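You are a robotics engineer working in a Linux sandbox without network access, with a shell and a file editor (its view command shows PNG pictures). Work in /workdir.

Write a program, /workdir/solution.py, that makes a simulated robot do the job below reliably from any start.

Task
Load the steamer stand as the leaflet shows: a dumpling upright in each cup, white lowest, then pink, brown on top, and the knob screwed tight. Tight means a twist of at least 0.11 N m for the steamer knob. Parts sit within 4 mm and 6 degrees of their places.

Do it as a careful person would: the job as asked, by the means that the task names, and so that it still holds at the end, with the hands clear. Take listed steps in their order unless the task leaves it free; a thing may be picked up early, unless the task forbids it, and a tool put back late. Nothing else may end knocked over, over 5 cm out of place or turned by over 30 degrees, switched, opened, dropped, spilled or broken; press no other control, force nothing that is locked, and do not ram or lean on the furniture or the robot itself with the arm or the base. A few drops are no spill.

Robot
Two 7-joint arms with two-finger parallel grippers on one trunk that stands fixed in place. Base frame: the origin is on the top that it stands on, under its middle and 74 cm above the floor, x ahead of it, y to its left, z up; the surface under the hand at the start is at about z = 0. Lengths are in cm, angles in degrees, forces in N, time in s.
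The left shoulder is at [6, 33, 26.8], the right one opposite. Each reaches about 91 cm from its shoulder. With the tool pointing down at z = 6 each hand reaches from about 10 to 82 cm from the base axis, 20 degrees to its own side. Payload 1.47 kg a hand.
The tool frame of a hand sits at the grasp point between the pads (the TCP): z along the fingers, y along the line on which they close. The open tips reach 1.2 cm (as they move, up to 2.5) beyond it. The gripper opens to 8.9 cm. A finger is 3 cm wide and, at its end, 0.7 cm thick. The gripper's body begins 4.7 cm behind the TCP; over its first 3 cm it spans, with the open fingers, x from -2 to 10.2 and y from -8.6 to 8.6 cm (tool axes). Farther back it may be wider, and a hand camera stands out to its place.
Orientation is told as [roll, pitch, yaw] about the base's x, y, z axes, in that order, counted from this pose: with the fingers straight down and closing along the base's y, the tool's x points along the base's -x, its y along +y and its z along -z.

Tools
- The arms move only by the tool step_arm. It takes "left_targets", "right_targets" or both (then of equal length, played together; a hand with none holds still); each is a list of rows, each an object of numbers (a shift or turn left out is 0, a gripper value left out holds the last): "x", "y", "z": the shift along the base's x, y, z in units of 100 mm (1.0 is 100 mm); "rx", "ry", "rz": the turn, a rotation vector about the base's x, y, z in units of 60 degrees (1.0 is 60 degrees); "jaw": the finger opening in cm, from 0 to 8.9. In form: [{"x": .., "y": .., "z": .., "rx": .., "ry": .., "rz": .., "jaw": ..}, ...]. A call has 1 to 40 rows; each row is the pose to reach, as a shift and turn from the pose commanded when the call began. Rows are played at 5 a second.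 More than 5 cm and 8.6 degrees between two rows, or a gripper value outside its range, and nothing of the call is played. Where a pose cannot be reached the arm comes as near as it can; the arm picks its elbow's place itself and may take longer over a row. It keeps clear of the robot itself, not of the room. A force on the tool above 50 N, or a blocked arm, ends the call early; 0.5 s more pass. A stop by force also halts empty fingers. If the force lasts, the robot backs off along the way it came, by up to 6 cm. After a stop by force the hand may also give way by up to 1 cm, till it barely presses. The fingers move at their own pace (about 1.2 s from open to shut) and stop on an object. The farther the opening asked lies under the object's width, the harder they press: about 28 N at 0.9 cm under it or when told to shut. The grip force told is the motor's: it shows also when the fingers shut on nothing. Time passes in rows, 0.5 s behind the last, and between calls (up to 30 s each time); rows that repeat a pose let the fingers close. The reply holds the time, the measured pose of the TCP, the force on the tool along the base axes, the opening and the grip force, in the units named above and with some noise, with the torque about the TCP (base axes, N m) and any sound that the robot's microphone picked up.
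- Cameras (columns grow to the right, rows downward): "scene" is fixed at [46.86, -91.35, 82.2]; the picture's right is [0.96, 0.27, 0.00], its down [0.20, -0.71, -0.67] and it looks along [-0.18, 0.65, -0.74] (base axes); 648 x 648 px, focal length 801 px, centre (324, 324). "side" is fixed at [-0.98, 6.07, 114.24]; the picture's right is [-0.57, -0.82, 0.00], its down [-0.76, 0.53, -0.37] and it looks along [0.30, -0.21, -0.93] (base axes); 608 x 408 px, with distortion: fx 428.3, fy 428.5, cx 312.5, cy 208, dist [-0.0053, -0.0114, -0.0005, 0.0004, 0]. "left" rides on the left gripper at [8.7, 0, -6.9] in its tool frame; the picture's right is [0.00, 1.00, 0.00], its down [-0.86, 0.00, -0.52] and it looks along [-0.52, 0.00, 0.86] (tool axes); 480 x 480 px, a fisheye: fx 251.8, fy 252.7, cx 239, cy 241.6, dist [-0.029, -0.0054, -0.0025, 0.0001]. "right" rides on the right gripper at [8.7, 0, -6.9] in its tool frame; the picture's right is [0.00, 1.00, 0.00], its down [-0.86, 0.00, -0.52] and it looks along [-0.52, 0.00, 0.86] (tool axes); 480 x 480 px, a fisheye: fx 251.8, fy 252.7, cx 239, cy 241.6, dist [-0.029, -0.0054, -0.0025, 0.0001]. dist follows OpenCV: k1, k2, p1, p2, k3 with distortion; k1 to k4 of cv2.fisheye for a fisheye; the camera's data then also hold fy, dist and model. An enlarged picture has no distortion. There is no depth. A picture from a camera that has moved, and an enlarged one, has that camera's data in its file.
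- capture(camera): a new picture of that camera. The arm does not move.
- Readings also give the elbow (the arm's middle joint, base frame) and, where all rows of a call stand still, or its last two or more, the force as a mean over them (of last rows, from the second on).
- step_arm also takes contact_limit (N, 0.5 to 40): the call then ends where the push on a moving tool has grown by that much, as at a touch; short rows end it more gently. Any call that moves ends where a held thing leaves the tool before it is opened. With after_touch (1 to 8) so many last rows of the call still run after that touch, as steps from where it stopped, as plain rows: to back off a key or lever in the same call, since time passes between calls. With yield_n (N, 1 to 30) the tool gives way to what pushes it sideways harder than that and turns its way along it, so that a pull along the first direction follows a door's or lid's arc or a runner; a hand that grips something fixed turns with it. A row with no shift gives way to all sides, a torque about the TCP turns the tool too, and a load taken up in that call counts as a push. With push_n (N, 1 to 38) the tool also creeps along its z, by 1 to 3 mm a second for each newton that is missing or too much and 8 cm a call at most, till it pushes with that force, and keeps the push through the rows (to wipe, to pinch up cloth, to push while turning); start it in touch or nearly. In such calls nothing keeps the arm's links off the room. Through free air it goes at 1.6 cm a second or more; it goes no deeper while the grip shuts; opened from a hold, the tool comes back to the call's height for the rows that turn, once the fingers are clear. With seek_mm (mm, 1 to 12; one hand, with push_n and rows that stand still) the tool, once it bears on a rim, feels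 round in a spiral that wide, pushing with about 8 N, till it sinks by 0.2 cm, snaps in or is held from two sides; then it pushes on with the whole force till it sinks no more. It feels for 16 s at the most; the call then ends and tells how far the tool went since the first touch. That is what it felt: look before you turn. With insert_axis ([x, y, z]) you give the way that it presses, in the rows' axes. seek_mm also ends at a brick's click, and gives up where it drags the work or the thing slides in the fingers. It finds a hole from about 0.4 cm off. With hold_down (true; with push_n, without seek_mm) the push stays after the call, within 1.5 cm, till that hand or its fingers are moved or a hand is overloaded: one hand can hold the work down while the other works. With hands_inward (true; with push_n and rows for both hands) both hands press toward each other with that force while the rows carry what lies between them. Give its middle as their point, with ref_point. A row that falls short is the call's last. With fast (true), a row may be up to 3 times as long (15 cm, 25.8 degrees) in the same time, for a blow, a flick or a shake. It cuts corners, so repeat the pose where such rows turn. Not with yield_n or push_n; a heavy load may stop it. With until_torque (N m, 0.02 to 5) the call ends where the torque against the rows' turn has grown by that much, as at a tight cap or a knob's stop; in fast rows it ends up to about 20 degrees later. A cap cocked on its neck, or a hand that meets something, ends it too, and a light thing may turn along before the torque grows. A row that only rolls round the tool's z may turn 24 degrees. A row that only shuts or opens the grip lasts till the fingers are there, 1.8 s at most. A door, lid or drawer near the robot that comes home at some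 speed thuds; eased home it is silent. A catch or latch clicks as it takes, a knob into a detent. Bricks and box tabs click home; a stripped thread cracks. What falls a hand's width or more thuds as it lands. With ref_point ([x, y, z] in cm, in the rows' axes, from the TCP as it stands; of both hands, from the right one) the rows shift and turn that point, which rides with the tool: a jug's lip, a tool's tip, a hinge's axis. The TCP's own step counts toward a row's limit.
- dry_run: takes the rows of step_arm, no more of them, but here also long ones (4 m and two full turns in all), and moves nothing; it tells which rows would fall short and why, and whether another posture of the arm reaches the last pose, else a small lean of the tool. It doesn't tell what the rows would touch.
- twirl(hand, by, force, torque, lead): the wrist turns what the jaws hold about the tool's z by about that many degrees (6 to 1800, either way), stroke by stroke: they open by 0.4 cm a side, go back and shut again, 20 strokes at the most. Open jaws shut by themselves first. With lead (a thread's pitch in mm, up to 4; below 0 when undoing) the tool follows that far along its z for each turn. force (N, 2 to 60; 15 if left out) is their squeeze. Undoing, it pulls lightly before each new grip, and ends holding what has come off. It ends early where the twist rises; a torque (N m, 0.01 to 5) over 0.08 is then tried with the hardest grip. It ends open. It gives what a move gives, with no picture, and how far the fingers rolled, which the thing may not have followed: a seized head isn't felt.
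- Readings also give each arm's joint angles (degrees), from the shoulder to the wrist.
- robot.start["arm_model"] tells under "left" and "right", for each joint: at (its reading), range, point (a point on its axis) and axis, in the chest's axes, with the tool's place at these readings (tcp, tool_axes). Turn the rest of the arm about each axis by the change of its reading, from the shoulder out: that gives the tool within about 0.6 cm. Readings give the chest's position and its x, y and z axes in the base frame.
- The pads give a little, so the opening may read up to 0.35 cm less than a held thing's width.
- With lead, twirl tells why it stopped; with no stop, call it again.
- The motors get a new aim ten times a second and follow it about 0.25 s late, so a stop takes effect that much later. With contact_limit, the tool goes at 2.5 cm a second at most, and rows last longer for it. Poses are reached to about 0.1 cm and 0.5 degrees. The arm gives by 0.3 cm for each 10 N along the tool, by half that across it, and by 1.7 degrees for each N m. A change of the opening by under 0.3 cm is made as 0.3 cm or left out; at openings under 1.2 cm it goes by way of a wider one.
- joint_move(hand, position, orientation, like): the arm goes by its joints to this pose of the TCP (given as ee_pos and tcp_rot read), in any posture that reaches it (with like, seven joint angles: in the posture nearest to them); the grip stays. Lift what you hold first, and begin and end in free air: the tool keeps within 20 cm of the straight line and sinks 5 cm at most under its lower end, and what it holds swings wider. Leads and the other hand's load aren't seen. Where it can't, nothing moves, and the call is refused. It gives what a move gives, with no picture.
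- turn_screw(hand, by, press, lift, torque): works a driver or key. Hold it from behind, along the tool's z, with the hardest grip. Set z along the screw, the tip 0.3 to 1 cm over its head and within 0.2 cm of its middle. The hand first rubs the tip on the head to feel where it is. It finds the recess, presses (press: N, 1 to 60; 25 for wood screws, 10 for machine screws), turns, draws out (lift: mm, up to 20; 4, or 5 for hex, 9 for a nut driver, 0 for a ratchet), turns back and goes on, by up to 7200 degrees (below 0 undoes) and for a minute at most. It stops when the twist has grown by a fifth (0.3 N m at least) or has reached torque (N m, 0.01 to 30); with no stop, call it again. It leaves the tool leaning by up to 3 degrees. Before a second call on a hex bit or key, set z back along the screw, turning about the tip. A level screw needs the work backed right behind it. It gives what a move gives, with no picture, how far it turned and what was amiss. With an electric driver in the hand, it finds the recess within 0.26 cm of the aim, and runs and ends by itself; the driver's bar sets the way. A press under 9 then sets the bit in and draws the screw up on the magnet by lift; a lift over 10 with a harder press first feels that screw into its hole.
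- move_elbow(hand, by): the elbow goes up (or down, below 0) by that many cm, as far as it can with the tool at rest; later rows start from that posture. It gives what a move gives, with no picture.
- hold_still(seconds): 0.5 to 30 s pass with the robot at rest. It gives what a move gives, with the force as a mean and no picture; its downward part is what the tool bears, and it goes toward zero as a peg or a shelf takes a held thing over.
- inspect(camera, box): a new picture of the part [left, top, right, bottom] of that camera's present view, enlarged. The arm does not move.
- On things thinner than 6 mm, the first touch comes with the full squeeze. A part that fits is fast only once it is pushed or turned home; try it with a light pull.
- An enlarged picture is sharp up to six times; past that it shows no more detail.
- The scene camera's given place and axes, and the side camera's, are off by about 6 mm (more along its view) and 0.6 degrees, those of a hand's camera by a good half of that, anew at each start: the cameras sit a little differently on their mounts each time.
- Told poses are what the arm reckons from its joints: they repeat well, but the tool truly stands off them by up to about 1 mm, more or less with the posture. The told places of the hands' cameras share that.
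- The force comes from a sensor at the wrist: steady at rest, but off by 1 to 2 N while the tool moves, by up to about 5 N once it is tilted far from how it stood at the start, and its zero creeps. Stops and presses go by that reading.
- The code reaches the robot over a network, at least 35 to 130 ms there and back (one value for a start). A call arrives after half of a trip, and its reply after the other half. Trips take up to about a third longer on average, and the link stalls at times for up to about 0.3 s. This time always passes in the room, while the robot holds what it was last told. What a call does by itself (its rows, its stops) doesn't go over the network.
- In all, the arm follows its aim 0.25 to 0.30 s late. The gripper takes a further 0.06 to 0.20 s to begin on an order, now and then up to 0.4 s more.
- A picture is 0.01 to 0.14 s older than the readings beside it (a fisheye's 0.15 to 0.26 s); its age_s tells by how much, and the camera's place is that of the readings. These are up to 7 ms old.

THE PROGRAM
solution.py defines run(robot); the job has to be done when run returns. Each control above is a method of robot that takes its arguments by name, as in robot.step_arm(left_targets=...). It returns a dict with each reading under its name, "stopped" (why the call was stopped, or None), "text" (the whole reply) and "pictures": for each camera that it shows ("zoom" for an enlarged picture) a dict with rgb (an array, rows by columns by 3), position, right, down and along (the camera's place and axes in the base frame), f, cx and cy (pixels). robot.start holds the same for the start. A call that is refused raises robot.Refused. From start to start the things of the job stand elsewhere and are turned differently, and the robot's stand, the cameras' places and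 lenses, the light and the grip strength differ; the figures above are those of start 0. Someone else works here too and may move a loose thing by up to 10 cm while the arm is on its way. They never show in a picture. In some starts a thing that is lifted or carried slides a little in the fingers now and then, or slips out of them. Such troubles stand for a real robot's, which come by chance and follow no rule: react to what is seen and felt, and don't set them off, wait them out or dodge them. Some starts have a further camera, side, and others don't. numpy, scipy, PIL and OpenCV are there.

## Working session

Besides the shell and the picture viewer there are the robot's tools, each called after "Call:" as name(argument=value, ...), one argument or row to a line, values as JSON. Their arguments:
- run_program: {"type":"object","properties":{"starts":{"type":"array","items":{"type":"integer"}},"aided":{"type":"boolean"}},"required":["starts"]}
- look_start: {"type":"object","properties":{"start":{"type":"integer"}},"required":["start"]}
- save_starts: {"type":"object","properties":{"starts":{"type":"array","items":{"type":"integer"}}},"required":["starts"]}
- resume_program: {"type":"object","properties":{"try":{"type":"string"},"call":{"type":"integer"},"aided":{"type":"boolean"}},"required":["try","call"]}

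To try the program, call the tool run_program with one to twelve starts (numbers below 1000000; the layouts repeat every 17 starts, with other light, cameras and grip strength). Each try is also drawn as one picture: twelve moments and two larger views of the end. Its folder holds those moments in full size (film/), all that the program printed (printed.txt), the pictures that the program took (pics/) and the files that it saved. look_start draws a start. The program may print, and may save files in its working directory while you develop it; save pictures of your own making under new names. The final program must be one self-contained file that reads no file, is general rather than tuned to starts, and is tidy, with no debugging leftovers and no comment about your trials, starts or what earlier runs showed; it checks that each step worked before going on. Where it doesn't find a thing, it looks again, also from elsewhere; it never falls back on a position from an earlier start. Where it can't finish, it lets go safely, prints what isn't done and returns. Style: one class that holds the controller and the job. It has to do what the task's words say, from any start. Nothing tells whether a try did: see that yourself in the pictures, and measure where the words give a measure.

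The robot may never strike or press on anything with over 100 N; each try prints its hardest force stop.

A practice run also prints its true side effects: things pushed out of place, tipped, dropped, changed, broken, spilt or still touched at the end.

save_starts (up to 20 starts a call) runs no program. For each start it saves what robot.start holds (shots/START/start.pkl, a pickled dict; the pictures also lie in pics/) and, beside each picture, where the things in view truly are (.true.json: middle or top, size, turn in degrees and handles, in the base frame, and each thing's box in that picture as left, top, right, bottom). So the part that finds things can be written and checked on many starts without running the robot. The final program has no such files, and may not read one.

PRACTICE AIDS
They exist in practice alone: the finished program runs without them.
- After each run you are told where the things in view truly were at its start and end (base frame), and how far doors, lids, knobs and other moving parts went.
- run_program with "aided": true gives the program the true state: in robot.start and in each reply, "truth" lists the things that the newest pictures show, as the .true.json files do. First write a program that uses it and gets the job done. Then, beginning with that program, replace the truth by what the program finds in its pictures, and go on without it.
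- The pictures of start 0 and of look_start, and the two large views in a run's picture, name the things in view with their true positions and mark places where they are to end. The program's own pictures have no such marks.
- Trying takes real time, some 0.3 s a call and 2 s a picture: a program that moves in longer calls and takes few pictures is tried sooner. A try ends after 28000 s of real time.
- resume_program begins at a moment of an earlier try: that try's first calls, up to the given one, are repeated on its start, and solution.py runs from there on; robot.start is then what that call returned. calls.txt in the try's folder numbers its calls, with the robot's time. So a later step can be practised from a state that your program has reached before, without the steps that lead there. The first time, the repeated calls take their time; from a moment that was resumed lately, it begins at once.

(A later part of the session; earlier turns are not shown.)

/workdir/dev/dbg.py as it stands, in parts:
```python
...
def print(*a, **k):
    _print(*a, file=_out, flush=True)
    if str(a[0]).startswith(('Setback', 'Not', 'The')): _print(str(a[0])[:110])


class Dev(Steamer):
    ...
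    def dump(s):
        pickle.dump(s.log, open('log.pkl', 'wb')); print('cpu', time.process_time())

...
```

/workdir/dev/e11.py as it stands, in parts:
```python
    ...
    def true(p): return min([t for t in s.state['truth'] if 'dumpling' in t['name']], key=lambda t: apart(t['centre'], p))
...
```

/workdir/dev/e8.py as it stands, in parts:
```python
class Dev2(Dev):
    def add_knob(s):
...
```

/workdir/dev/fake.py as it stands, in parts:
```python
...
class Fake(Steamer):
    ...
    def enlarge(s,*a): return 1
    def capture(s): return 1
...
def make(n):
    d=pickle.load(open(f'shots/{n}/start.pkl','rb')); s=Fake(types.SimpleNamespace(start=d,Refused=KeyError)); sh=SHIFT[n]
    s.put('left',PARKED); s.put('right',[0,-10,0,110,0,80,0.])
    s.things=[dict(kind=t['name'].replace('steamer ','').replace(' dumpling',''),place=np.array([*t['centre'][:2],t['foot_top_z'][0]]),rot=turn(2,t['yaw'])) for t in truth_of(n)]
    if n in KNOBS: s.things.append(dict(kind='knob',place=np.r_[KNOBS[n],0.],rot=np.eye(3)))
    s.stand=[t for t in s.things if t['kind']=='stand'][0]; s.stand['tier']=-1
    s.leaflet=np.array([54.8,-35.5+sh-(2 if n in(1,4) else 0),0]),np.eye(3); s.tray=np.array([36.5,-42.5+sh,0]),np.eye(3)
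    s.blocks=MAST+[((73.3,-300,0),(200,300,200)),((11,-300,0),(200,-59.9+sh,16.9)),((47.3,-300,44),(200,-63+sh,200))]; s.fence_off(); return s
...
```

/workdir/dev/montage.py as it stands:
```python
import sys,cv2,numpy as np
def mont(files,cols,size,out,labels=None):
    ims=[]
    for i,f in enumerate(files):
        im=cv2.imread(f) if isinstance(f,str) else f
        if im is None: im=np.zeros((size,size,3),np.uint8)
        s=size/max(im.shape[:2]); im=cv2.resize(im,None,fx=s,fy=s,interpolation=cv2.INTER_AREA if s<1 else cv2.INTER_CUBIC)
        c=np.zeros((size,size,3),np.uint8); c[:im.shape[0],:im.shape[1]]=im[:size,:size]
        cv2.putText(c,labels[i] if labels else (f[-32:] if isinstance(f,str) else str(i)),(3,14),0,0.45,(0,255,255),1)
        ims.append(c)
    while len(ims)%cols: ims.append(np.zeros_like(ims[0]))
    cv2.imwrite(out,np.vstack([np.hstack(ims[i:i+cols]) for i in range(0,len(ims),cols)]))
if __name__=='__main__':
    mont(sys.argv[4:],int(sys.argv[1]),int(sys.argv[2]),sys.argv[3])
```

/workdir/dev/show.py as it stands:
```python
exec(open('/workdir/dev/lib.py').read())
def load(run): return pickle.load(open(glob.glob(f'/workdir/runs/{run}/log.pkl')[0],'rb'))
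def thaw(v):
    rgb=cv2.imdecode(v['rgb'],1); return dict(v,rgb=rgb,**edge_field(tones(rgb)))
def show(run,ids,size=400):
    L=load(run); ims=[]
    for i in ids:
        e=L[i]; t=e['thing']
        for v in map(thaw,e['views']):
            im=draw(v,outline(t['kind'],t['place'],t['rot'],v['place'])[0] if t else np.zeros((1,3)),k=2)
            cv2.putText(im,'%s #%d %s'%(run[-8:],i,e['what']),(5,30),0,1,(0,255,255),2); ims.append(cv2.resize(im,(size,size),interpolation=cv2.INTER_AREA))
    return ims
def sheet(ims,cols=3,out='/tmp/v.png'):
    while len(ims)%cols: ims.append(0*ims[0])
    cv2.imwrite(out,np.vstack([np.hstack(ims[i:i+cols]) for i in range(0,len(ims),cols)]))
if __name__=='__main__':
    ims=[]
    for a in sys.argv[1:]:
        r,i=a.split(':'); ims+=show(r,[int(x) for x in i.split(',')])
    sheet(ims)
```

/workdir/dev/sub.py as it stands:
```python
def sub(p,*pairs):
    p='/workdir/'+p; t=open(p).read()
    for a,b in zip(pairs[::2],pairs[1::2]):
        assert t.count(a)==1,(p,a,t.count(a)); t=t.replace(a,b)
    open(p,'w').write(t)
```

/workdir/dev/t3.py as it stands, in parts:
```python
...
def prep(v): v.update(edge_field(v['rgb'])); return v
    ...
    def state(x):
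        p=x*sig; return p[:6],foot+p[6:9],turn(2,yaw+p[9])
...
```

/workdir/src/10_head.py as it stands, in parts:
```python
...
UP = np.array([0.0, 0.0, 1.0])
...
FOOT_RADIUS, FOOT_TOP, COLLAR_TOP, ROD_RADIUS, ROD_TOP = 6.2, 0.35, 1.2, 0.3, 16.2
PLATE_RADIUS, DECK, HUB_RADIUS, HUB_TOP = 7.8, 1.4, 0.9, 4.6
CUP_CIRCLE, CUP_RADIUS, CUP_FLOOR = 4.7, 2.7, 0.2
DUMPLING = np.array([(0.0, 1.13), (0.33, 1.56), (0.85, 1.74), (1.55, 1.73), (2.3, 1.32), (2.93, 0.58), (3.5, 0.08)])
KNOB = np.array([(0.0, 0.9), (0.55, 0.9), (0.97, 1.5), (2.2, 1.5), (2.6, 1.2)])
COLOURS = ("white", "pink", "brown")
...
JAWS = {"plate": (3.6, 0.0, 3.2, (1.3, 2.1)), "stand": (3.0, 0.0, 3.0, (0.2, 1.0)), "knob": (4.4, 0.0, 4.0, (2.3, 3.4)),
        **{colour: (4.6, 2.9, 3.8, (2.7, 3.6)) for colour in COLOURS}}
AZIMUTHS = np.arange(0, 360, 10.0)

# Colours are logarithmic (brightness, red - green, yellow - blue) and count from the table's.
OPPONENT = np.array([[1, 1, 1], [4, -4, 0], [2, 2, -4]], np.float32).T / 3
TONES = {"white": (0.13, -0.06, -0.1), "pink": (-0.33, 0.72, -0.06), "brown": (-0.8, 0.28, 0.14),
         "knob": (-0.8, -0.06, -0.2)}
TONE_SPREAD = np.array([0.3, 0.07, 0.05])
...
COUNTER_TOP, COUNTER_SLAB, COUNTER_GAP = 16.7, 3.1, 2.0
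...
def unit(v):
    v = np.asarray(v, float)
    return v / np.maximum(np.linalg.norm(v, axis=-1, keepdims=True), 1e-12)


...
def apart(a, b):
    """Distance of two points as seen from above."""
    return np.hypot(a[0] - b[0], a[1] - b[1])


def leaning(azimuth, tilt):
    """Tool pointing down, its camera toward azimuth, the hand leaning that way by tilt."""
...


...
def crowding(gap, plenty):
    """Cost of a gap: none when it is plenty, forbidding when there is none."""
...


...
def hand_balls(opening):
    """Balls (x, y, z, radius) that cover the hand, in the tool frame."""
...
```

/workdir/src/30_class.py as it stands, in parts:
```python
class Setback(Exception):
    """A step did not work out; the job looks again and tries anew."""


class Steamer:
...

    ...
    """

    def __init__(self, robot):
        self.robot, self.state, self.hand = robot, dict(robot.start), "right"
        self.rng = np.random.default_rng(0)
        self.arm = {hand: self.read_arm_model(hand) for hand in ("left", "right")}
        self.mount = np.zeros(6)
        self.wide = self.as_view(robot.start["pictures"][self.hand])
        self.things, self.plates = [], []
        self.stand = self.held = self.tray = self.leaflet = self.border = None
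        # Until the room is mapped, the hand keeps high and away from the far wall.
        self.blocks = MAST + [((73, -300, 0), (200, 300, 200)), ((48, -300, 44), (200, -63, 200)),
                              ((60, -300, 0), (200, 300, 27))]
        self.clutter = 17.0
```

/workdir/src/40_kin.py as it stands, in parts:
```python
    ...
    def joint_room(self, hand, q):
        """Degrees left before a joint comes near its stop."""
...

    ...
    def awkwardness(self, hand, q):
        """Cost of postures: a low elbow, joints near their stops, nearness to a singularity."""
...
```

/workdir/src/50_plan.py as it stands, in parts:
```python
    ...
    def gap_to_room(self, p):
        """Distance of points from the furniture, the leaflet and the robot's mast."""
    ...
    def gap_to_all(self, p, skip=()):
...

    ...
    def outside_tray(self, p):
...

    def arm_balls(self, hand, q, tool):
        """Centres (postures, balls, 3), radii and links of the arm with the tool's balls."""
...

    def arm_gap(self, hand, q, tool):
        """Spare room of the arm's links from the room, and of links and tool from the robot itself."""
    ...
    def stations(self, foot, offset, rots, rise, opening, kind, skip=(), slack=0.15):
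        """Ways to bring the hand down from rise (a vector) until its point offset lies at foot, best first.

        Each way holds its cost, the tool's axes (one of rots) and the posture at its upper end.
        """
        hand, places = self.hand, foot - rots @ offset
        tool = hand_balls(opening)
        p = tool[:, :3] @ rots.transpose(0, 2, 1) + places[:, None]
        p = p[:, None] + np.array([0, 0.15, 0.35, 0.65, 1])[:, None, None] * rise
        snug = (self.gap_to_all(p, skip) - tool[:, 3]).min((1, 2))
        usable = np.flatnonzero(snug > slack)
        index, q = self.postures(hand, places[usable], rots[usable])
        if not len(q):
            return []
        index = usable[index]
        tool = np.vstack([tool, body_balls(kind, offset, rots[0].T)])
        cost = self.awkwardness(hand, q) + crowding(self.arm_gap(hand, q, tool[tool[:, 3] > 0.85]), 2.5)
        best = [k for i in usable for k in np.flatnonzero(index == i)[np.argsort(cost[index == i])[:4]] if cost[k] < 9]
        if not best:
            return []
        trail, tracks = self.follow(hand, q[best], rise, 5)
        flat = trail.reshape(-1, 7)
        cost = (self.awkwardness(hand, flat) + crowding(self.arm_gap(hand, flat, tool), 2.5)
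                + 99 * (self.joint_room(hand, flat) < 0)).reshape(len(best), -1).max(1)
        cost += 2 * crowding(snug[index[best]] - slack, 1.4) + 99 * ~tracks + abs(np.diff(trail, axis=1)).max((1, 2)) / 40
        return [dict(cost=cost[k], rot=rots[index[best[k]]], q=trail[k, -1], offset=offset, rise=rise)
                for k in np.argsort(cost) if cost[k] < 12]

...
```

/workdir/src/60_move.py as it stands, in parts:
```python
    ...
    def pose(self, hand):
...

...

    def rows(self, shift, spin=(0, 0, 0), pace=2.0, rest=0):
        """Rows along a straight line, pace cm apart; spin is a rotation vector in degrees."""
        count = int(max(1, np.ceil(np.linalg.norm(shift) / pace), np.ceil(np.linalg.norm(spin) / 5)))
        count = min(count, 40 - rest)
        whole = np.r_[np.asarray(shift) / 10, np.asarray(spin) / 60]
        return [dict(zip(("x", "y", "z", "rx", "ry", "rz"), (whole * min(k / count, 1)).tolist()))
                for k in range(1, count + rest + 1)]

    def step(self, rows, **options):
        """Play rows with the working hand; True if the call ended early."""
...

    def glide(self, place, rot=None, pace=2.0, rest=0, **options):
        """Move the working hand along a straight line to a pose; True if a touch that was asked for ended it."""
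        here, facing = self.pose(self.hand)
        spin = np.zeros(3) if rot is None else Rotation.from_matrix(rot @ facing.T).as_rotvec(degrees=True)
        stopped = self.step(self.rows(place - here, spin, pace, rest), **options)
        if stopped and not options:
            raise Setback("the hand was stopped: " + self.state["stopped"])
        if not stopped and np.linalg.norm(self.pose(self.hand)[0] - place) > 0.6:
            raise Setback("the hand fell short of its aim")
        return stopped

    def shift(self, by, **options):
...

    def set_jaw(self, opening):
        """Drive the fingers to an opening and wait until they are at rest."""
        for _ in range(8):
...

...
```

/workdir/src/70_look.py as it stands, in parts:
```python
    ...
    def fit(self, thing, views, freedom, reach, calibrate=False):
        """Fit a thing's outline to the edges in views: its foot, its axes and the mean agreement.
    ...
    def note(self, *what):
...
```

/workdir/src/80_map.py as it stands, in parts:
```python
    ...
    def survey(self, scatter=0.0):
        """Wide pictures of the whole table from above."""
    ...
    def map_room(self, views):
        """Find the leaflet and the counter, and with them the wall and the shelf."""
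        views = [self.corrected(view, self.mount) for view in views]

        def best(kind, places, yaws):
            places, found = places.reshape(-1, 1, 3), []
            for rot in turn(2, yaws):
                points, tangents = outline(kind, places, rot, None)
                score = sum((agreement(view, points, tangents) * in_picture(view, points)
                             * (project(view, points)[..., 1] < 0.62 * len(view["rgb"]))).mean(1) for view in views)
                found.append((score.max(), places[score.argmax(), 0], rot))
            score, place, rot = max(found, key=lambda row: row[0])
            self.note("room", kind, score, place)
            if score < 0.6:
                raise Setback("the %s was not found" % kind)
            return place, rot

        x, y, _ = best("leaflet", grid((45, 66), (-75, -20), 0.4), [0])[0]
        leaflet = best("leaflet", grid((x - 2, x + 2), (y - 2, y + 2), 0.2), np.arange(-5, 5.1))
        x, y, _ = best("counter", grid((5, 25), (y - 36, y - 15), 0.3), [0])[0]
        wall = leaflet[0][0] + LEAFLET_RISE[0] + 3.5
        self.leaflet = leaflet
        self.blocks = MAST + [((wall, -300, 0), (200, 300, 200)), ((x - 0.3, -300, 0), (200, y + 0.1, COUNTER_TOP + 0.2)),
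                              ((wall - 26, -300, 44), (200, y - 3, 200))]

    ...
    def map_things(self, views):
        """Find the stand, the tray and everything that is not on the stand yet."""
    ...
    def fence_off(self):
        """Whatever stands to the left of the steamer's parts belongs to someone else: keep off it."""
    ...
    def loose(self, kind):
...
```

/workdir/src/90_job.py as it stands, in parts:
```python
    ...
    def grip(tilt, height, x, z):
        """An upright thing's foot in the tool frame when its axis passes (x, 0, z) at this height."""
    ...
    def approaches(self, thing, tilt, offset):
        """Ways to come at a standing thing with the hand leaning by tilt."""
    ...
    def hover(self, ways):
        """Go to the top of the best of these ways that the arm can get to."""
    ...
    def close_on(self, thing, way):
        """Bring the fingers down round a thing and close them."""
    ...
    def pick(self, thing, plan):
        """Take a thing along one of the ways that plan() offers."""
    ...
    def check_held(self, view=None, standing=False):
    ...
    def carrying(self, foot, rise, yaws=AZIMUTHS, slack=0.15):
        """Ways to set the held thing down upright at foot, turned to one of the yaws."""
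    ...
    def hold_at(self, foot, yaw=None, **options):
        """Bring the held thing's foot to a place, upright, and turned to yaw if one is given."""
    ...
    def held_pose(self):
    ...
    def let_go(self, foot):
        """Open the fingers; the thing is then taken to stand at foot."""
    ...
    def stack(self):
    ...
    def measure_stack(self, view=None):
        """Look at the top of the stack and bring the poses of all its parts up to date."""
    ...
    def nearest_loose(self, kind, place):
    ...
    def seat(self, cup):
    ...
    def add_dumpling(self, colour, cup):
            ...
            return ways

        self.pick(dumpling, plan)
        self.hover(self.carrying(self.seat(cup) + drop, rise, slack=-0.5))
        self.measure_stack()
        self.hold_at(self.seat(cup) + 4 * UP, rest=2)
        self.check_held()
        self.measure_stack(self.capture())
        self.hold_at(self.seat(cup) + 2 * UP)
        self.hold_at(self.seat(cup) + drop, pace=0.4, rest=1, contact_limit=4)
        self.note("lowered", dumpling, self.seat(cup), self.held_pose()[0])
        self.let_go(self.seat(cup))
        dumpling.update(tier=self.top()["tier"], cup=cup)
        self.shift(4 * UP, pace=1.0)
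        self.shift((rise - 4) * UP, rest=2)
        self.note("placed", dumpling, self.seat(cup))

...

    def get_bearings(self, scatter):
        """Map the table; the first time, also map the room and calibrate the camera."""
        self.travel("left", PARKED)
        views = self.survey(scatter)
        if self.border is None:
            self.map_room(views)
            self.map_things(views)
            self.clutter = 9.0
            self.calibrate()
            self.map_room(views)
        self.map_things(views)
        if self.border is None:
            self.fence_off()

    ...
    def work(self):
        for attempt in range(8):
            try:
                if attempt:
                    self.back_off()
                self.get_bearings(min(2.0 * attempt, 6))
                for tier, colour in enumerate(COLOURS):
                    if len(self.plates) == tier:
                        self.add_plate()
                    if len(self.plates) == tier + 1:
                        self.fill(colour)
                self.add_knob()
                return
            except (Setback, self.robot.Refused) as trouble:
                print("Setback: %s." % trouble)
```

```bash
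cd /workdir && sed -n 600,621p runs/031_start0/calls.txt; grep -E "placed|filled|Setback" runs/024_start0/log.txt runs/024_start3/log.txt | cut -c1-120; sed -n 20,36p runs/024_start0/log.txt | cut -c1-170
```

```text
600 804.9 s step_arm
601 805.7 s step_arm
602 808.9 s step_arm
603 810.1 s step_arm
604 810.9 s step_arm
605 815.3 s step_arm
606 816.7 s step_arm
607 817.5 s step_arm
608 821.1 s step_arm
609 822.0 s step_arm
610 822.9 s step_arm
611 827.5 s step_arm
612 828.6 s step_arm
613 829.4 s step_arm
614 833.0 s step_arm
615 834.0 s step_arm
616 834.8 s step_arm
617 839.2 s step_arm
618 839.3 s inspect
619 840.5 s step_arm
620 841.3 s step_arm
621 842.5 s step_arm
runs/024_start0/log.txt: 108.5 c81 placed   off 0.27 out -0.23 side -0.15 tilt 2 z 3.1
runs/024_start0/log.txt: 138.8 c108 placed   off 0.28 out -0.23 side -0.14 tilt 1 z 3.1
runs/024_start0/log.txt: 172.3 c136 placed   off 0.14 out -0.13 side -0.04 tilt 0 z 3.1
runs/024_start0/log.txt: 205.3 c164 placed   off 0.16 out -0.11 side 0.12 tilt 0 z 3.1
runs/024_start0/log.txt: 205.3 c164 filled   #39
runs/024_start0/log.txt: 270.0 c218 placed   off 0.28 out -0.20 side -0.20 tilt 2 z 7.7
runs/024_start0/log.txt: 297.0 c244 placed   off 0.27 out -0.26 side -0.07 tilt 0 z 7.7
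runs/024_start0/log.txt: 328.0 c271 placed   off 0.34 out -0.33 side 0.09 tilt 0 z 7.7
runs/024_start0/log.txt: 360.3 c299 placed   off 0.18 out -0.17 side -0.03 tilt 0 z 7.7
runs/024_start0/log.txt: 360.3 c299 filled   #75
runs/024_start0/log.txt: 428.6 c357 placed   off 0.14 out -0.14 side 0.02 tilt 0 z 12.3
runs/024_start0/log.txt: 458.1 c384 placed   off 0.27 out -0.27 side -0.02 tilt 2 z 12.3
runs/024_start0/log.txt: 486.2 c410 placed   off 0.17 out -0.17 side 0.03 tilt 1 z 12.3
runs/024_start0/log.txt: 514.4 c436 placed   off 0.27 out -0.27 side 0.04 tilt 0 z 12.3
runs/024_start0/log.txt: 514.4 c436 filled   #111
runs/024_start3/log.txt: 106.6 c80 placed   off 0.42 out -0.37 side -0.20 tilt 3 z 3.2
runs/024_start3/log.txt: 137.7 c108 placed   off 0.35 out -0.34 side -0.10 tilt 2 z 3.1
runs/024_start3/log.txt:Setback: the white is not where it was.
runs/024_start3/log.txt: 204.5 c165 placed   off 0.22 out -0.22 side -0.00 tilt 1 z 3.1
runs/024_start3/log.txt: 247.7 c199 placed   off 0.07 out -0.07 side -0.01 tilt 0 z 3.1
runs/024_start3/log.txt: 247.7 c199 filled   #42
runs/024_start3/log.txt: 315.2 c254 placed   off 0.15 out -0.14 side -0.03 tilt 0 z 7.7
runs/024_start3/log.txt: 344.4 c281 placed   off 0.15 out -0.15 side -0.05 tilt 1 z 7.7
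runs/024_start3/log.txt: 378.6 c310 placed   off 0.30 out -0.30 side 0.01 tilt 1 z 7.7
runs/024_start3/log.txt: 411.7 c338 placed   off 0.21 out -0.18 side -0.10 tilt 0 z 7.7
runs/024_start3/log.txt: 411.7 c338 filled   #78
runs/024_start3/log.txt: 482.6 c398 placed   off 0.26 out -0.20 side -0.17 tilt 0 z 12.3
runs/024_start3/log.txt: 512.3 c425 placed   off 0.21 out -0.21 side -0.03 tilt 0 z 12.3
runs/024_start3/log.txt: 539.9 c451 placed   off 0.15 out -0.14 side -0.03 tilt 0 z 12.3
runs/024_start3/log.txt: 569.6 c479 placed   off 0.34 out -0.24 side -0.24 tilt 2 z 12.3
runs/024_start3/log.txt: 569.6 c479 filled   #114
  93.9 c68 held     #14 white [ 12.64 -22.79   7.  ] sup 0.81 est-true [-0.12 -0.22 -0.01] tilt 3/0
  98.0 c72 measure  #15 plate [ 13.66 -10.96   1.23] sup 0.90 est-true [-0.04 -0.06  0.03] tilt 0/0 dyaw 0
 100.3 c74 held     #16 white [14.53 -6.36  5.32] sup 0.80 est-true [-0.08 -0.16 -0.08] tilt 0/3
 100.3 c75 measure  #17 plate [ 13.64 -10.88   1.22] sup 0.91 est-true [-0.06  0.02  0.02] tilt 0/0 dyaw 0
 102.9 c77 lowered  white [14.45 -6.25  1.4 ] [14.43 -6.22  1.91] w 3.13 g 3.9 F [0.0, 0.1, -0.3] T [-0.01, 0.04, 0.0]
 108.5 c81 placed   off 0.27 out -0.23 side -0.15 tilt 2 z 3.1
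 113.9 c86 measure  #18 white [ 37.83 -35.91   0.4 ] sup 0.85 est-true [ 0.03 -0.01  0.  ] tilt 0/0
 115.6 c88 measure  #19 white [ 37.84 -35.98   0.4 ] sup 0.85 est-true [ 0.04 -0.08  0.  ] tilt 0/0
 119.9 c91 gripped  white w 3.08 g 4.3 F [-0.3, 0.2, 1.0] T [0.02, 0.02, 0.02]
 119.9 c92 held     #20 white [ 37.81 -36.09   0.4 ] sup 0.78 est-true [ 0.01 -0.17 -0.  ] tilt 0/0
 123.6 c95 held     #21 white [ 37.8  -36.17   7.33] sup 0.77 est-true [-0.01 -0.13 -0.07] tilt 1/0
 128.5 c99 measure  #22 plate [ 13.66 -10.95   1.2 ] sup 0.92 est-true [-0.04 -0.05  0.  ] tilt 0/0 dyaw 0
 130.8 c101 held     #23 white [  9.06 -10.2    5.39] sup 0.80 est-true [ 0.21  0.08 -0.01] tilt 2/1
 130.8 c102 measure  #24 plate [ 13.64 -10.99   1.22] sup 0.93 est-true [-0.06 -0.09  0.02] tilt 0/0 dyaw 0
 133.4 c104 lowered  white [  9.01 -10.17   1.4 ] [  8.95 -10.19   1.88] w 3.08 g 4.2 F [-0.3, 0.3, -0.3] T [-0.03, -0.07, 0.01]
 138.8 c108 placed   off 0.28 out -0.23 side -0.14 tilt 1 z 3.1
 146.9 c115 measure  #25 white [ 30.72 -56.91   0.  ] sup 0.78 est-true [ 0.02 -0.01  0.  ] tilt 0/0
```

```bash
cd /workdir && cat dev/lib.py | head -40; cat > dev/t16.py <<'EOF'
exec(open('/workdir/dev/show.py').read().split("if __name__")[0])
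np.set_printoptions(precision=2,suppress=True)
for run in sys.argv[1:]:
    rows={}
    for e in load(run):
        t=e['thing']
        if not t or t['kind'] not in COLOURS or not e['truth']: continue
        c=t['place']+t['rot'][:,2]*1.6
        T=min([x for x in e['truth'] if t['kind'] in x['name']],key=lambda x:np.linalg.norm(x['centre']-c),default=None)
        if T is None or np.linalg.norm(T['centre']-c)>1: continue
        p,R=e['views'][0]['tool']; d=c-T['centre']; lv=np.cross(R[:,1],UP)
        key=(e['what'], 'low' if (e['what']=='held' and t['place'][2]<0.6) or (e['what']=='measure' and p[2]<8) else 'high', t['kind'])
        rows.setdefault(key,[]).append([d@lv,d@R[:,1],d[2]])
    for k in sorted(rows): a=np.array(rows[k]); print(run,k,len(a),a.mean(0),a.std(0))
EOF
python dev/t16.py 024_start0 024_start3
```

```text
import glob,pickle,time,sys,types,os
os.environ.setdefault('OMP_NUM_THREADS','1')
exec(''.join(open(f).read() for f in sorted(glob.glob('/workdir/src/*.py'))))
sys.path.insert(0,'/workdir/dev')
from montage import mont
np.set_printoptions(precision=2,suppress=True,linewidth=170)
SHIFT={0:0,1:-20,2:0,3:-10,4:-10,5:0,6:0,7:-20,8:-20,9:-20,10:-5,11:-15,12:-20,13:0,14:-20,15:-10,16:-20}
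def draw(view,pts,col=(0,255,0),im=None,k=1):
    if im is None: im=cv2.resize(view['rgb'][:,:,::-1],None,fx=k,fy=k,interpolation=cv2.INTER_CUBIC)
    for u in project(view,np.reshape(pts,(-1,3))):
        if np.isfinite(u).all() and abs(u).max()<5000: cv2.circle(im,tuple(int(x) for x in ((u+.5)*k-.5)*16),16,col,-1,cv2.LINE_AA,4)
    return im
SURV=[0,1,2,3,4,5,6,7,8,9,10,12]
def survey(s): return pickle.load(open(f'/workdir/runs/008_start{s}/survey.pkl','rb'))
024_start0 ('held', 'high', 'brown') 8 [0.12 0.03 0.02] [0.05 0.04 0.03]
024_start0 ('held', 'high', 'pink') 8 [0.19 0.01 0.01] [0.04 0.03 0.04]
024_start0 ('held', 'high', 'white') 8 [ 0.19 -0.01 -0.03] [0.05 0.05 0.03]
024_start0 ('held', 'low', 'brown') 4 [ 0.13  0.04 -0.01] [0.05 0.06 0.  ]
024_start0 ('held', 'low', 'pink') 4 [ 0.14 -0.03 -0.01] [0.01 0.03 0.01]
024_start0 ('held', 'low', 'white') 4 [ 0.22  0.01 -0.01] [0.04 0.05 0.01]
024_start0 ('measure', 'high', 'brown') 4 [-0.02  0.02  0.  ] [0.02 0.   0.  ]
024_start0 ('measure', 'high', 'pink') 4 [-0.01  0.03  0.  ] [0.03 0.02 0.  ]
024_start0 ('measure', 'high', 'white') 4 [0.   0.02 0.  ] [0.02 0.04 0.  ]
024_start0 ('measure', 'low', 'brown') 4 [-0.01 -0.    0.  ] [0.01 0.01 0.  ]
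024_start0 ('measure', 'low', 'pink') 4 [0.03 0.02 0.  ] [0.04 0.03 0.  ]
024_start0 ('measure', 'low', 'white') 4 [0.04 0.01 0.  ] [0.02 0.05 0.  ]
024_start3 ('held', 'high', 'brown') 8 [ 0.18  0.07 -0.  ] [0.03 0.03 0.03]
024_start3 ('held', 'high', 'pink') 8 [ 0.21  0.11 -0.01] [0.13 0.06 0.05]
024_start3 ('held', 'high', 'white') 8 [0.15 0.12 0.03] [0.05 0.07 0.08]
024_start3 ('held', 'low', 'brown') 4 [ 0.17  0.08 -0.  ] [0.03 0.05 0.  ]
024_start3 ('held', 'low', 'pink') 4 [ 0.24  0.11 -0.01] [0.13 0.04 0.01]
024_start3 ('held', 'low', 'white') 4 [ 0.14  0.12 -0.01] [0.05 0.07 0.01]
024_start3 ('measure', 'high', 'brown') 4 [-0.01  0.06  0.  ] [0.05 0.04 0.  ]
024_start3 ('measure', 'high', 'pink') 4 [0.04 0.07 0.  ] [0.02 0.02 0.  ]
024_start3 ('measure', 'high', 'white') 5 [-0.    0.07  0.  ] [0.04 0.05 0.  ]
024_start3 ('measure', 'low', 'brown') 4 [0.02 0.06 0.  ] [0.07 0.04 0.  ]
024_start3 ('measure', 'low', 'pink') 4 [0.09 0.06 0.  ] [0.06 0.04 0.  ]
024_start3 ('measure', 'low', 'white') 4 [-0.01  0.09  0.  ] [0.05 0.03 0.  ]
```

```bash
cd /workdir && python - <<'EOF'
import sys; sys.path.insert(0,'dev')
from sub import sub
sub('src/10_head.py','(4.6, 2.9, 3.8, (2.7, 3.6))','(4.6, 2.7, 3.8, (2.55, 3.6))',
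 'AZIMUTHS = np.arange(0, 360, 10.0)\n','''AZIMUTHS = np.arange(0, 360, 10.0)
# Between the fingers a dumpling seems this much farther from the camera than it is.
HELD_BIAS = 0.18
# The knob is run down in strokes, then tightened to a twist (N m) under a push (N) that keeps the stand still.
STROKE, TWIST, PUSH = 90.0, 0.22, 13.0
''')
sub('src/80_map.py','y + 0.1, COUNTER_TOP','y + 0.4, COUNTER_TOP')
sub('src/50_plan.py','q=trail[k, -1], offset','low=trail[k, 0], q=trail[k, -1], offset',
 "and the posture at its upper end.","and the postures at its two ends.")
EOF
cat > dev/t17.py <<'EOF'
exec(open('dev/fake.py').read().split("if __name__=='__main__':\n  for")[0])
s=make(9); print([(t['kind'],t['place']) for t in s.things])
d=min(s.loose('pink'),key=lambda t:apart(t['place'],(26,-70)))
for tilt in (-20,-10,0,14,20,27,33):
    off=s.grip(tilt,0.85,0.85,2.45); W=s.approaches(d,tilt,off); print(tilt,len(W),[(round(w['cost'],1),w['q']) for w in W[:2]])
EOF
python dev/t17.py; for n in 0 5 9 11; do python dev/fake.py $n > /tmp/f$n.txt & done; wait; cat /tmp/f{0,5,9,11}.txt | cut -c1-200; nproc
```

```text
[('stand', array([ 24., -27.,   0.])), ('plate', array([17., -6.,  0.])), ('white', array([ 45., -61.,   0.])), ('white', array([ 41., -71.,   0.])), ('white', array([ 31., -46.,   0.])), ('white', array([ 42., -38.,   0.])), ('plate', array([48., -4.,  0.])), ('pink', array([ 10., -42.,   0.])), ('pink', array([ 50., -42.,   0.])), ('pink', array([ 58., -64.,   0.])), ('pink', array([ 26., -70.,   0.])), ('plate', array([ 46., -22.,   0.])), ('brown', array([ 32., -41.,   0.])), ('brown', array([ 32., -59.,   0.])), ('brown', array([ 38., -62.,   0.])), ('brown', array([ 34., -76.,   0.])), ('knob', array([ 42., -45.,   0.]))]
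-20 0 []
-10 0 []
0 0 []
14 0 []
20 0 []
27 0 []
33 0 []
0 17
      pick [47. 16. 12.] tilt 37 cost 0.7 [ 61.  28.  -8. 107. -53.  28. -90.] moves 8 0.1s
   moves 52 deg 2766 cpu 5
5 17
      pick [44. -3. 12.] tilt 37 cost 0.5 [ 47.  35.   1.  88. -19.  90. -26.] moves 8 0.2s
   moves 60 deg 2727 cpu 5
9 17
   SETBACK the arm finds no way there pink 2 None [array([ 58., -64.,   0.]), array([ 26., -70.,   0.])]
   moves 24 deg 1154 cpu 3
11 17
      put  [ 20. -32.  21.] tilt 20 cost 5.1 [ 53. -95. -47. 160. -29. 106.  99.] moves 1 0.0s
   moves 41 deg 2125 cpu 5
2
```

```bash
cd /workdir && cat dev/t9.py | head -30; cat dev/t15.py | head -30; ls shots; python - <<'EOF'
import json,glob
for f in glob.glob('/workdir/shots/9/pics/*scene*.true.json'): print([ (t['name'],t['centre']) for t in json.load(open(f))['things'] if 'dumpling' not in t['name']])
EOF
```

```text
exec(open('dev/lib.py').read())
def offline(n):
    d=pickle.load(open(f'shots/{n}/start.pkl','rb')); return Steamer(types.SimpleNamespace(start=d))
def prep(v,m): v.update(edge_field(tones(v['rgb']))); return Steamer.corrected(v,m)
if __name__=='__main__':
  for n in SURV:
    o=survey(n); s=offline(n); s.mount=pickle.load(open(f'dev/mount{n}.pkl','rb'))*float(sys.argv[1]); V=[prep(v,s.mount) for v in o['survey']]; t0=time.time()
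    s.map_room(V); t1=time.time(); s.map_things(V)
    T=[(t['name'].replace('steamer ','').replace(' dumpling',''),np.array([*t['centre'][:2],t['foot_top_z'][0]]),t['yaw']) for t in o['truth']]
    err=[min([np.linalg.norm(t['place']-c) for t in s.things if t['kind']==k]+[99]) for k,c,y in T]
    yaw=[wrap(heading(min(s.loose('plate'),key=lambda t:apart(t['place'],c))['rot'][:,0])-y,90) for k,c,y in T if k=='plate']
    print(n,len(s.things),'maxerr %.2f'%max(err),np.array(yaw),'leaflet',s.leaflet[0]-[0,SHIFT[n],0],'%.0f'%heading(s.leaflet[1][:,0]),'counter %.1f %.1f'%(s.blocks[3][0][0],s.blocks[3][1][1]-SHIFT[n]),'tray',s.tray[0]-[0,SHIFT[n],0],'%.0f'%heading(s.tray[1][:,0]),'%.1f+%.1fs'%(t1-t0,time.time()-t1))
    s.mount=np.zeros(6); pl=min(s.loose('plate'),key=lambda t:apart(t['place'],o['calib'][0][0]['place']))
    f,R,sup=s.fit(pl,[prep(v,s.mount) for _,v in o['calib']],np.diag([1,1,.01,0,0,10])[:,[0,1,2,5]],1.1,True); print('     mount',s.mount,f-o['calib'][0][0]['place'],'%.2f'%sup)
exec(open('dev/fake.py').read().split("\nif __name__")[0]); exec(open('dev/show.py').read().split("\nif __name__")[0].split('\n',1)[1]); np.set_printoptions(precision=1)
Steamer.note=lambda s,*a: print('%.2f'%a[2],a[3][:2],end=' | ') if a[1]=='counter' else 0
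for run in ('024_start8','024_start0','024_start3'):
    e=[e for e in load(run) if e['what']=='map'][1]; s=offline(0); s.mount=e['mount']; s.map_room([thaw(v) for v in e['views']]); print(run)
for n in SURV:
    s=offline(n); s.mount=pickle.load(open(f'dev/mount{n}.pkl','rb')); s.map_room([prep(v,s.mount) for v in survey(n)['survey']]); print(SHIFT[n],end='   ')
d=pickle.load(open('shots/8/start.pkl','rb')); s=Fake(types.SimpleNamespace(start=d,Refused=KeyError)); s.put('left',PARKED)
s.capture=lambda: print(s.joints('right'),s.jm,'%.0f'%heading(s.pose('right')[1][:,0])) or 1
s.survey()
0
1
10
11
12
13
14
15
16
2
3
4
5
6
7
8
9
[('steamer stand', [23.6, -27.2, 8.1]), ('steamer plate', [17.3, -6.3, 2.3]), ('steamer plate', [47.7, -3.5, 2.3]), ('steamer plate', [45.5, -22.2, 2.3])]
```

```bash
cd /workdir && python - <<'EOF'
import sys; sys.path.insert(0,'dev')
from sub import sub
sub('src/90_job.py',
'''    def get_bearings(self, scatter):''',
'''    def add_knob(self):
        """Set the knob on the end of the rod."""
        knob, rise = self.nearest_loose("knob", self.stand["place"]), 4.0

        def plan():
            ways = []
            for tilt in (0, 12, 24):
                ways += [dict(way, cost=way["cost"] + tilt / 20) for way in self.approaches(knob, tilt, self.grip(tilt, 1.0, 0, 2.45))]
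            return ways

        self.pick(knob, plan)
        self.hover(self.carrying(self.stand["place"] + KNOB_SEAT * UP, rise))
        for _ in range(4):
            self.check_held()
            self.measure_stack(self.capture())
            off = apart(knob["place"], self.stand["place"])
            self.hold_at(self.stand["place"] + (ROD_TOP + 0.5) * UP, rest=3)
            if off > 0.12:
                continue
            self.shift(-1.6 * UP, pace=0.1, contact_limit=3)
            self.check_held()
            self.note("set on", knob, self.held_pose()[0])
            if knob["place"][2] < ROD_TOP - 0.3:
                self.let_go(np.r_[self.stand["place"][:2], knob["place"][2]])
                knob["tier"] = len(self.plates)
                self.shift(rise * UP, rest=2)
                return
            self.shift(1.5 * UP, rest=2)
        raise Setback("the knob does not go onto the rod")

    def stroking(self, knob):
        """Ways to come straight down on the knob that leave room for a stroke."""
        hand, opening, ways = self.hand, JAWS["knob"][0], []
        tool = hand_balls(opening)
        for way in self.stations(knob["place"], self.grip(0, 1.0, 0, 2.45), leaning(AZIMUTHS, 0), 4 * UP, opening, "knob", [knob]):
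            q = way["low"] + np.outer(np.linspace(0, STROKE, 7), np.eye(7)[6])
            p = self.arm_balls(hand, q, tool)[0][:, -len(tool):]
            gap = np.minimum(self.arm_gap(hand, q, tool), (self.gap_to_room(p) - tool[:, 3]).min(1) - 1)
            cost = way["cost"] + (crowding(gap, 2.5) + self.awkwardness(hand, q) + 99 * (self.joint_room(hand, q) < 0)).max()
            if cost < 20:
                ways.append(dict(way, cost=cost))
        return ways

    def measure_knob(self, knob):
        """Bring the pose of the knob on the rod up to date; it is about as high as it was."""
        view = self.enlarge(knob["place"] + UP, 2.6)
        foot, _, support = self.fit(knob, [view], np.diag([0.1, 0.1, 0.5, 0, 0, 0])[:, :3], 0.5)
        self.note("measure", dict(knob, place=foot), view, support)
        if support < 0.45:
            del knob["tier"]
            raise Setback("the knob is not on the rod")
        knob["place"] = foot

    def screw_down(self, knob):
        """Run the knob down the thread stroke by stroke, then tighten it."""
        self.set_jaw(JAWS["knob"][0])
        way = self.hover(self.stroking(knob))
        self.measure_stack()
        snug = False
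        for stroke in range(48):
            if stroke % 4 == 0 or snug:
                if stroke:
                    self.measure_stack(self.capture())
                knob["place"] = np.r_[self.stand["place"][:2], knob["place"][2]]
                self.measure_knob(knob)
            self.close_on(knob, way)
            if snug and knob["place"][2] < KNOB_SEAT + 0.22 and self.tighten():
                break
            snug = self.step(self.rows(-0.03 * UP, -STROKE * UP, twist=9, rest=1), until_torque=0.1)
            self.note("stroke", knob, stroke)
            self.set_jaw(JAWS["knob"][2])
            self.glide(knob["place"] - way["rot"] @ way["offset"], way["rot"], twist=20, rest=1)
        else:
            raise Setback("the knob does not come tight")
        self.tight = True
        self.set_jaw(JAWS["knob"][0])
        self.shift(6 * UP, rest=2)

    def tighten(self):
        """Turn the gripped knob in small steps while pushing the stand down; True once the twist is reached."""
        slack, twists = self.state[self.hand + "_ft_torque"][2], []
        self.step([{}] * 8, push_n=PUSH, hold_down=True)
        while len(twists) < 20:
            self.step(self.rows(0 * UP, -3 * UP, rest=2))
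            twists.append(self.state[self.hand + "_ft_torque"][2] - slack)
            if len(twists) > 1 and min(twists[-2:]) > TWIST:
                self.note("tight", np.array(twists))
                return True
        self.note("not tight", np.array(twists))
        return False

    def get_bearings(self, scatter):''',
'''                self.add_knob()
                return
''','''                if not any(thing["kind"] == "knob" for thing in self.stack()):
                    self.add_knob()
                self.screw_down(next(thing for thing in self.stack() if thing["kind"] == "knob"))
                return
''',
'''        self.hold_at(self.seat(cup) + 2 * UP)
        self.hold_at(self.seat(cup) + drop, pace''','''        aim = self.seat(cup) + HELD_BIAS * np.cross(self.pose(self.hand)[1][:, 1], UP)
        self.hold_at(aim + 2 * UP)
        self.hold_at(aim + drop, pace''')
sub('src/10_head.py','CUP_CIRCLE, CUP_RADIUS, CUP_FLOOR = 4.7, 2.7, 0.2\n','CUP_CIRCLE, CUP_RADIUS, CUP_FLOOR = 4.7, 2.7, 0.2\nKNOB_SEAT = COLLAR_TOP + 3 * HUB_TOP\n')
sub('src/60_move.py','''    def rows(self, shift, spin=(0, 0, 0), pace=2.0, rest=0):
        """Rows along a straight line, pace cm apart; spin is a rotation vector in degrees."""
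        count = int(max(1, np.ceil(np.linalg.norm(shift) / pace), np.ceil(np.linalg.norm(spin) / 5)))''',
'''    def rows(self, shift, spin=(0, 0, 0), pace=2.0, twist=5.0, rest=0):
        """Rows along a straight line, pace cm and twist degrees apart; spin is a rotation vector."""
        count = int(max(1, np.ceil(np.linalg.norm(shift) / pace), np.ceil(np.linalg.norm(spin) / twist)))''',
'def glide(self, place, rot=None, pace=2.0, rest=0, **options):','def glide(self, place, rot=None, pace=2.0, twist=5.0, rest=0, **options):',
'self.rows(place - here, spin, pace, rest)','self.rows(place - here, spin, pace, twist, rest)')
sub('src/30_class.py','        self.things, self.plates = [], []\n','        self.things, self.plates, self.tight = [], [], False\n')
EOF
cat > dev/t17.py <<'EOF'
exec(open('dev/fake.py').read().split("if __name__=='__main__':\n  for")[0])
np.set_printoptions(precision=1)
for n in SURV:
    s=make(n); s.mount=pickle.load(open(f'dev/mount{n}.pkl','rb')); V=[prep(v,s.mount) for v in survey(n)['survey']]; s.border=None; s.map_room(V); s.map_things(V); s.fence_off()
    pickle.dump({k:getattr(s,k) for k in ('things','stand','tray','leaflet','blocks','border')},open(f'dev/world{n}.pkl','wb'))
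    for d in s.things:
        if d['kind'] in COLOURS:
            best=[min([w['cost'] for w in s.approaches(d,tilt,s.grip(tilt,0.85,0.85,2.45))]+[99]) for tilt in (20,14)]
            if min(best)>5:
                print(n,d['kind'],d['place'],'rim %.1f'%s.outside_tray(d['place']),np.array(best),[(tilt,h,round(min([w['cost'] for w in s.approaches(d,tilt,s.grip(tilt,h,0.85,2.45))]+[99]),1)) for tilt,h in ((27,.85),(33,.85),(14,1.1),(14,1.35),(20,1.45))],flush=True)
EOF
python dev/t17.py
```

```text
3 white [ 15.4 -33.6   0. ] rim 11.7 [99 99] [(27, 0.85, 99), (33, 0.85, 99), (14, 1.1, 99), (14, 1.35, 99), (20, 1.45, 99)]
9 pink [ 26.  -70.2   0.4] rim -2.4 [99 99] [(27, 0.85, 99), (33, 0.85, 99), (14, 1.1, np.float64(3.8)), (14, 1.35, np.float64(2.6)), (20, 1.45, np.float64(2.4))]
9 pink [ 10.6 -42.    0. ] rim 16.0 [99 99] [(27, 0.85, np.float64(1.6)), (33, 0.85, np.float64(0.9)), (14, 1.1, 99), (14, 1.35, 99), (20, 1.45, 99)]
10 pink [ 16.6 -34.8   0. ] rim 6.9 [ 5.5 99. ] [(27, 0.85, np.float64(1.5)), (33, 0.85, np.float64(4.2)), (14, 1.1, 99), (14, 1.35, 99), (20, 1.45, np.float64(5.8))]
```

```bash
cd /workdir && grep -n -B12 -A22 "Setback" runs/024_start3/log.txt | cut -c1-190; cat > dev/t18.py <<'EOF'
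exec(open('dev/fake.py').read().split("if __name__=='__main__':\n  for")[0])
np.set_printoptions(precision=2)
s=make(3); s.__dict__.update(pickle.load(open('dev/world3.pkl','rb'))); print([(t['kind'],t['place'][:2]) for t in s.things if t['place'][0]<30])
d=min(s.loose('white'),key=lambda t:apart(t['place'],(15,-33)))
for dx in (0,0.2):
  d['place'][0]+=dx
  for tilt in (20,27,33,40,47):
    off=s.grip(tilt,0.85,0.85,2.45); rots=leaning(AZIMUTHS,tilt); tool=hand_balls(4.6); rise=7*UP+4.5*unit((d['place']-s.arm['right']['points'][0])*[1,1,0])
    p=tool[:,:3]@rots.transpose(0,2,1)+(d['place']-rots@off)[:,None]; p=p[:,None]+np.array([0,.15,.35,.65,1])[:,None,None]*rise
    g=(s.gap_to_all(p,[d])-tool[:,3]); snug=g.min((1,2)); k=snug.argmax(); print(tilt,AZIMUTHS[k],snug[k].round(2),tool[g[k].min(0).argmin()],[round(w['cost'],1) for w in s.approaches(d,tilt,off)[:3]])
EOF
python dev/t18.py
```

```text
26- 112.4 c86 measure  #18 white [ 15.45 -33.38   0.  ] sup 0.65 est-true [-0.05 -0.08  0.  ] tilt 0/0
27- 114.3 c88 measure  #19 white [ 15.42 -33.38   0.  ] sup 0.52 est-true [-0.08 -0.08  0.  ] tilt 0/0
28- 118.9 c91 gripped  white w 3.08 g 3.6 F [0.2, -0.7, 0.7] T [0.11, 0.06, -0.05]
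29- 118.9 c92 held     #20 white [ 15.28 -33.59  -0.  ] sup 0.64 est-true [-0.21 -0.09 -0.  ] tilt 0/0
30- 123.0 c95 held     #21 white [ 19.77 -33.79   6.93] sup 0.63 est-true [-0.2  -0.19 -0.07] tilt 1/0
31- 126.7 c99 measure  #22 plate [ 17.46 -17.22   1.23] sup 0.88 est-true [-0.04 -0.02  0.03] tilt 0/0 dyaw -0
32- 129.0 c101 held     #23 white [ 15.77 -12.82   5.45] sup 0.83 est-true [-0.2  -0.12  0.05] tilt 1/1
33- 129.0 c102 measure  #24 plate [ 17.51 -17.19   1.21] sup 0.76 est-true [0.01 0.01 0.01] tilt 0/0 dyaw -0
34- 131.9 c104 lowered  white [ 15.84 -12.8    1.4 ] [ 15.87 -12.74   2.03] w 3.04 g 3.7 F [0.2, -1.0, -0.2] T [0.13, 0.02, -0.06]
35- 137.7 c108 placed   off 0.35 out -0.34 side -0.10 tilt 2 z 3.1
36- 142.9 c113 measure  #25 white [ 46.29 -29.85   0.  ] sup 0.72 est-true [-0.01  0.05  0.  ] tilt 0/0
37- 145.3 c115 measure  #26 white [ 46.42 -29.89   0.  ] sup 0.08 est-true [-4.88 -2.09  0.  ] tilt 0/0
38:Setback: the white is not where it was.
39- 159.7 c130 map      #27 17 counter -69.60000000000029 leaflet [ 55. -46.] st(17,-17) pl(43,-13) pl(46,7) br(41,-58) br(14,-50) br(18,-61) pi(57,-57) pi(37,-65) kn(51,-36) wh(33,-59) pi(3
40- 172.2 c139 measure  #28 white [ 51.26 -27.68   0.  ] sup 0.76 est-true [-0.04  0.12  0.  ] tilt 0/0
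41- 173.9 c141 measure  #29 white [ 51.27 -27.66   0.  ] sup 0.69 est-true [-0.03  0.14  0.  ] tilt 0/0
42- 178.3 c144 gripped  white w 3.04 g 3.0 F [0.4, -0.5, 0.1] T [0.09, 0.05, 0.03]
43- 178.3 c145 held     #30 white [ 51.5  -27.65  -0.02] sup 0.81 est-true [ 0.13  0.15 -0.02] tilt 2/0
44- 182.0 c148 held     #31 white [ 51.51 -27.67   7.04] sup 0.70 est-true [0.1  0.13 0.04] tilt 4/0
45-       REFUSED joint_move it found no way there; nothing moved [118.7  13.8 -89.2 136.9  32.7  64.6 111.3] [123.67 -12.41 -67.32 135.64  13.15  82.76  73.35]
46-       REFUSED joint_move it found no way there; nothing moved [118.7  13.8 -89.2 136.9  32.7  64.6 111.3] [124.11 -27.55 -58.83 143.9    2.43  87.75  53.56]
47-       REFUSED joint_move it found no way there; nothing moved [133.   -2.8 -89.4 139.8  17.5  82.4  81.7] [131.5  -26.83 -70.78 146.28  -0.05  89.62  54.21]
48-       REFUSED joint_move it found no way there; nothing moved [133.   -2.8 -89.4 139.8  17.5  82.4  81.7] [127.73 -71.31 -33.15 159.03 -32.4  105.19  -3.65]
49-       REFUSED joint_move it found no way there; nothing moved [133.   -2.8 -89.4 139.8  17.5  82.4  81.7] [141.56 -80.53 -39.21 157.41 -36.99 114.14   8.  ]
50-       REFUSED joint_move it found no way there; nothing moved [133.   -2.8 -89.4 139.8  17.5  82.4  81.7] [143.84 -76.7  -33.59 149.44 -31.41 118.36   7.87]
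51- 194.3 c156 measure  #32 plate [ 17.57 -17.28   1.2 ] sup 0.77 est-true [ 0.07 -0.08  0.  ] tilt 0/1 dyaw 0
52- 196.5 c158 held     #33 white [ 13.21 -19.     5.39] sup 0.65 est-true [ 0.2  -0.09  0.09] tilt 0/4
53- 196.5 c159 measure  #34 plate [ 17.5  -17.18   1.23] sup 0.68 est-true [-0.    0.02  0.03] tilt 0/1 dyaw 0
54- 199.1 c161 lowered  white [ 13.11 -18.87   1.4 ] [ 13.17 -18.83   1.97] w 3.04 g 2.7 F [0.3, -0.4, -0.2] T [0.05, 0.04, 0.0]
55- 204.5 c165 placed   off 0.22 out -0.22 side -0.00 tilt 1 z 3.1
56- 216.2 c174 measure  #35 white [ 32.81 -58.96   0.4 ] sup 0.81 est-true [0.11 0.04 0.  ] tilt 0/0
57- 217.8 c176 measure  #36 white [ 32.79 -58.94   0.4 ] sup 0.80 est-true [0.09 0.06 0.  ] tilt 0/0
58- 223.2 c179 gripped  white w 3.04 g 4.4 F [0.6, -0.7, 0.6] T [0.07, 0.06, -0.01]
59- 223.2 c180 held     #37 white [ 32.92 -59.1    0.39] sup 0.55 est-true [ 0.22 -0.07 -0.01] tilt 1/0
60- 226.9 c183 held     #38 white [ 32.95 -59.09   7.31] sup 0.59 est-true [ 0.25 -0.08 -0.09] tilt 0/0
[('stand', array([ 17.6, -17.2])), ('plate', array([21.2,  7.2])), ('brown', array([ 13.8, -50.4])), ('brown', array([ 18.2, -60.8])), ('pink', array([ 16.4, -42.8])), ('white', array([ 25.6, -31.6])), ('white', array([ 15.4, -33.6]))]
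20 0.0 -0.13 [-4.9 -1.  -8.8  0.9] []
27 0.0 0.01 [-1.25 -2.65  1.12  0.4 ] []
33 0.0 0.12 [-1.25 -2.65  1.12  0.4 ] []
40 340.0 -0.15 [-1.25  2.65  1.12  0.4 ] []
47 340.0 0.13 [-1.25  2.65  1.12  0.4 ] []
20 0.0 0.07 [-4.9 -1.  -8.8  0.9] []
27 0.0 0.15 [-1.25 -2.65  1.12  0.4 ] []
33 350.0 0.25 [-1.25  2.65  1.12  0.4 ] [np.float64(4.4), np.float64(4.5), np.float64(4.5)]
40 340.0 0.02 [-1.25  2.65  1.12  0.4 ] []
47 340.0 0.02 [ 9.2  0.  -8.2  2.2] []
```

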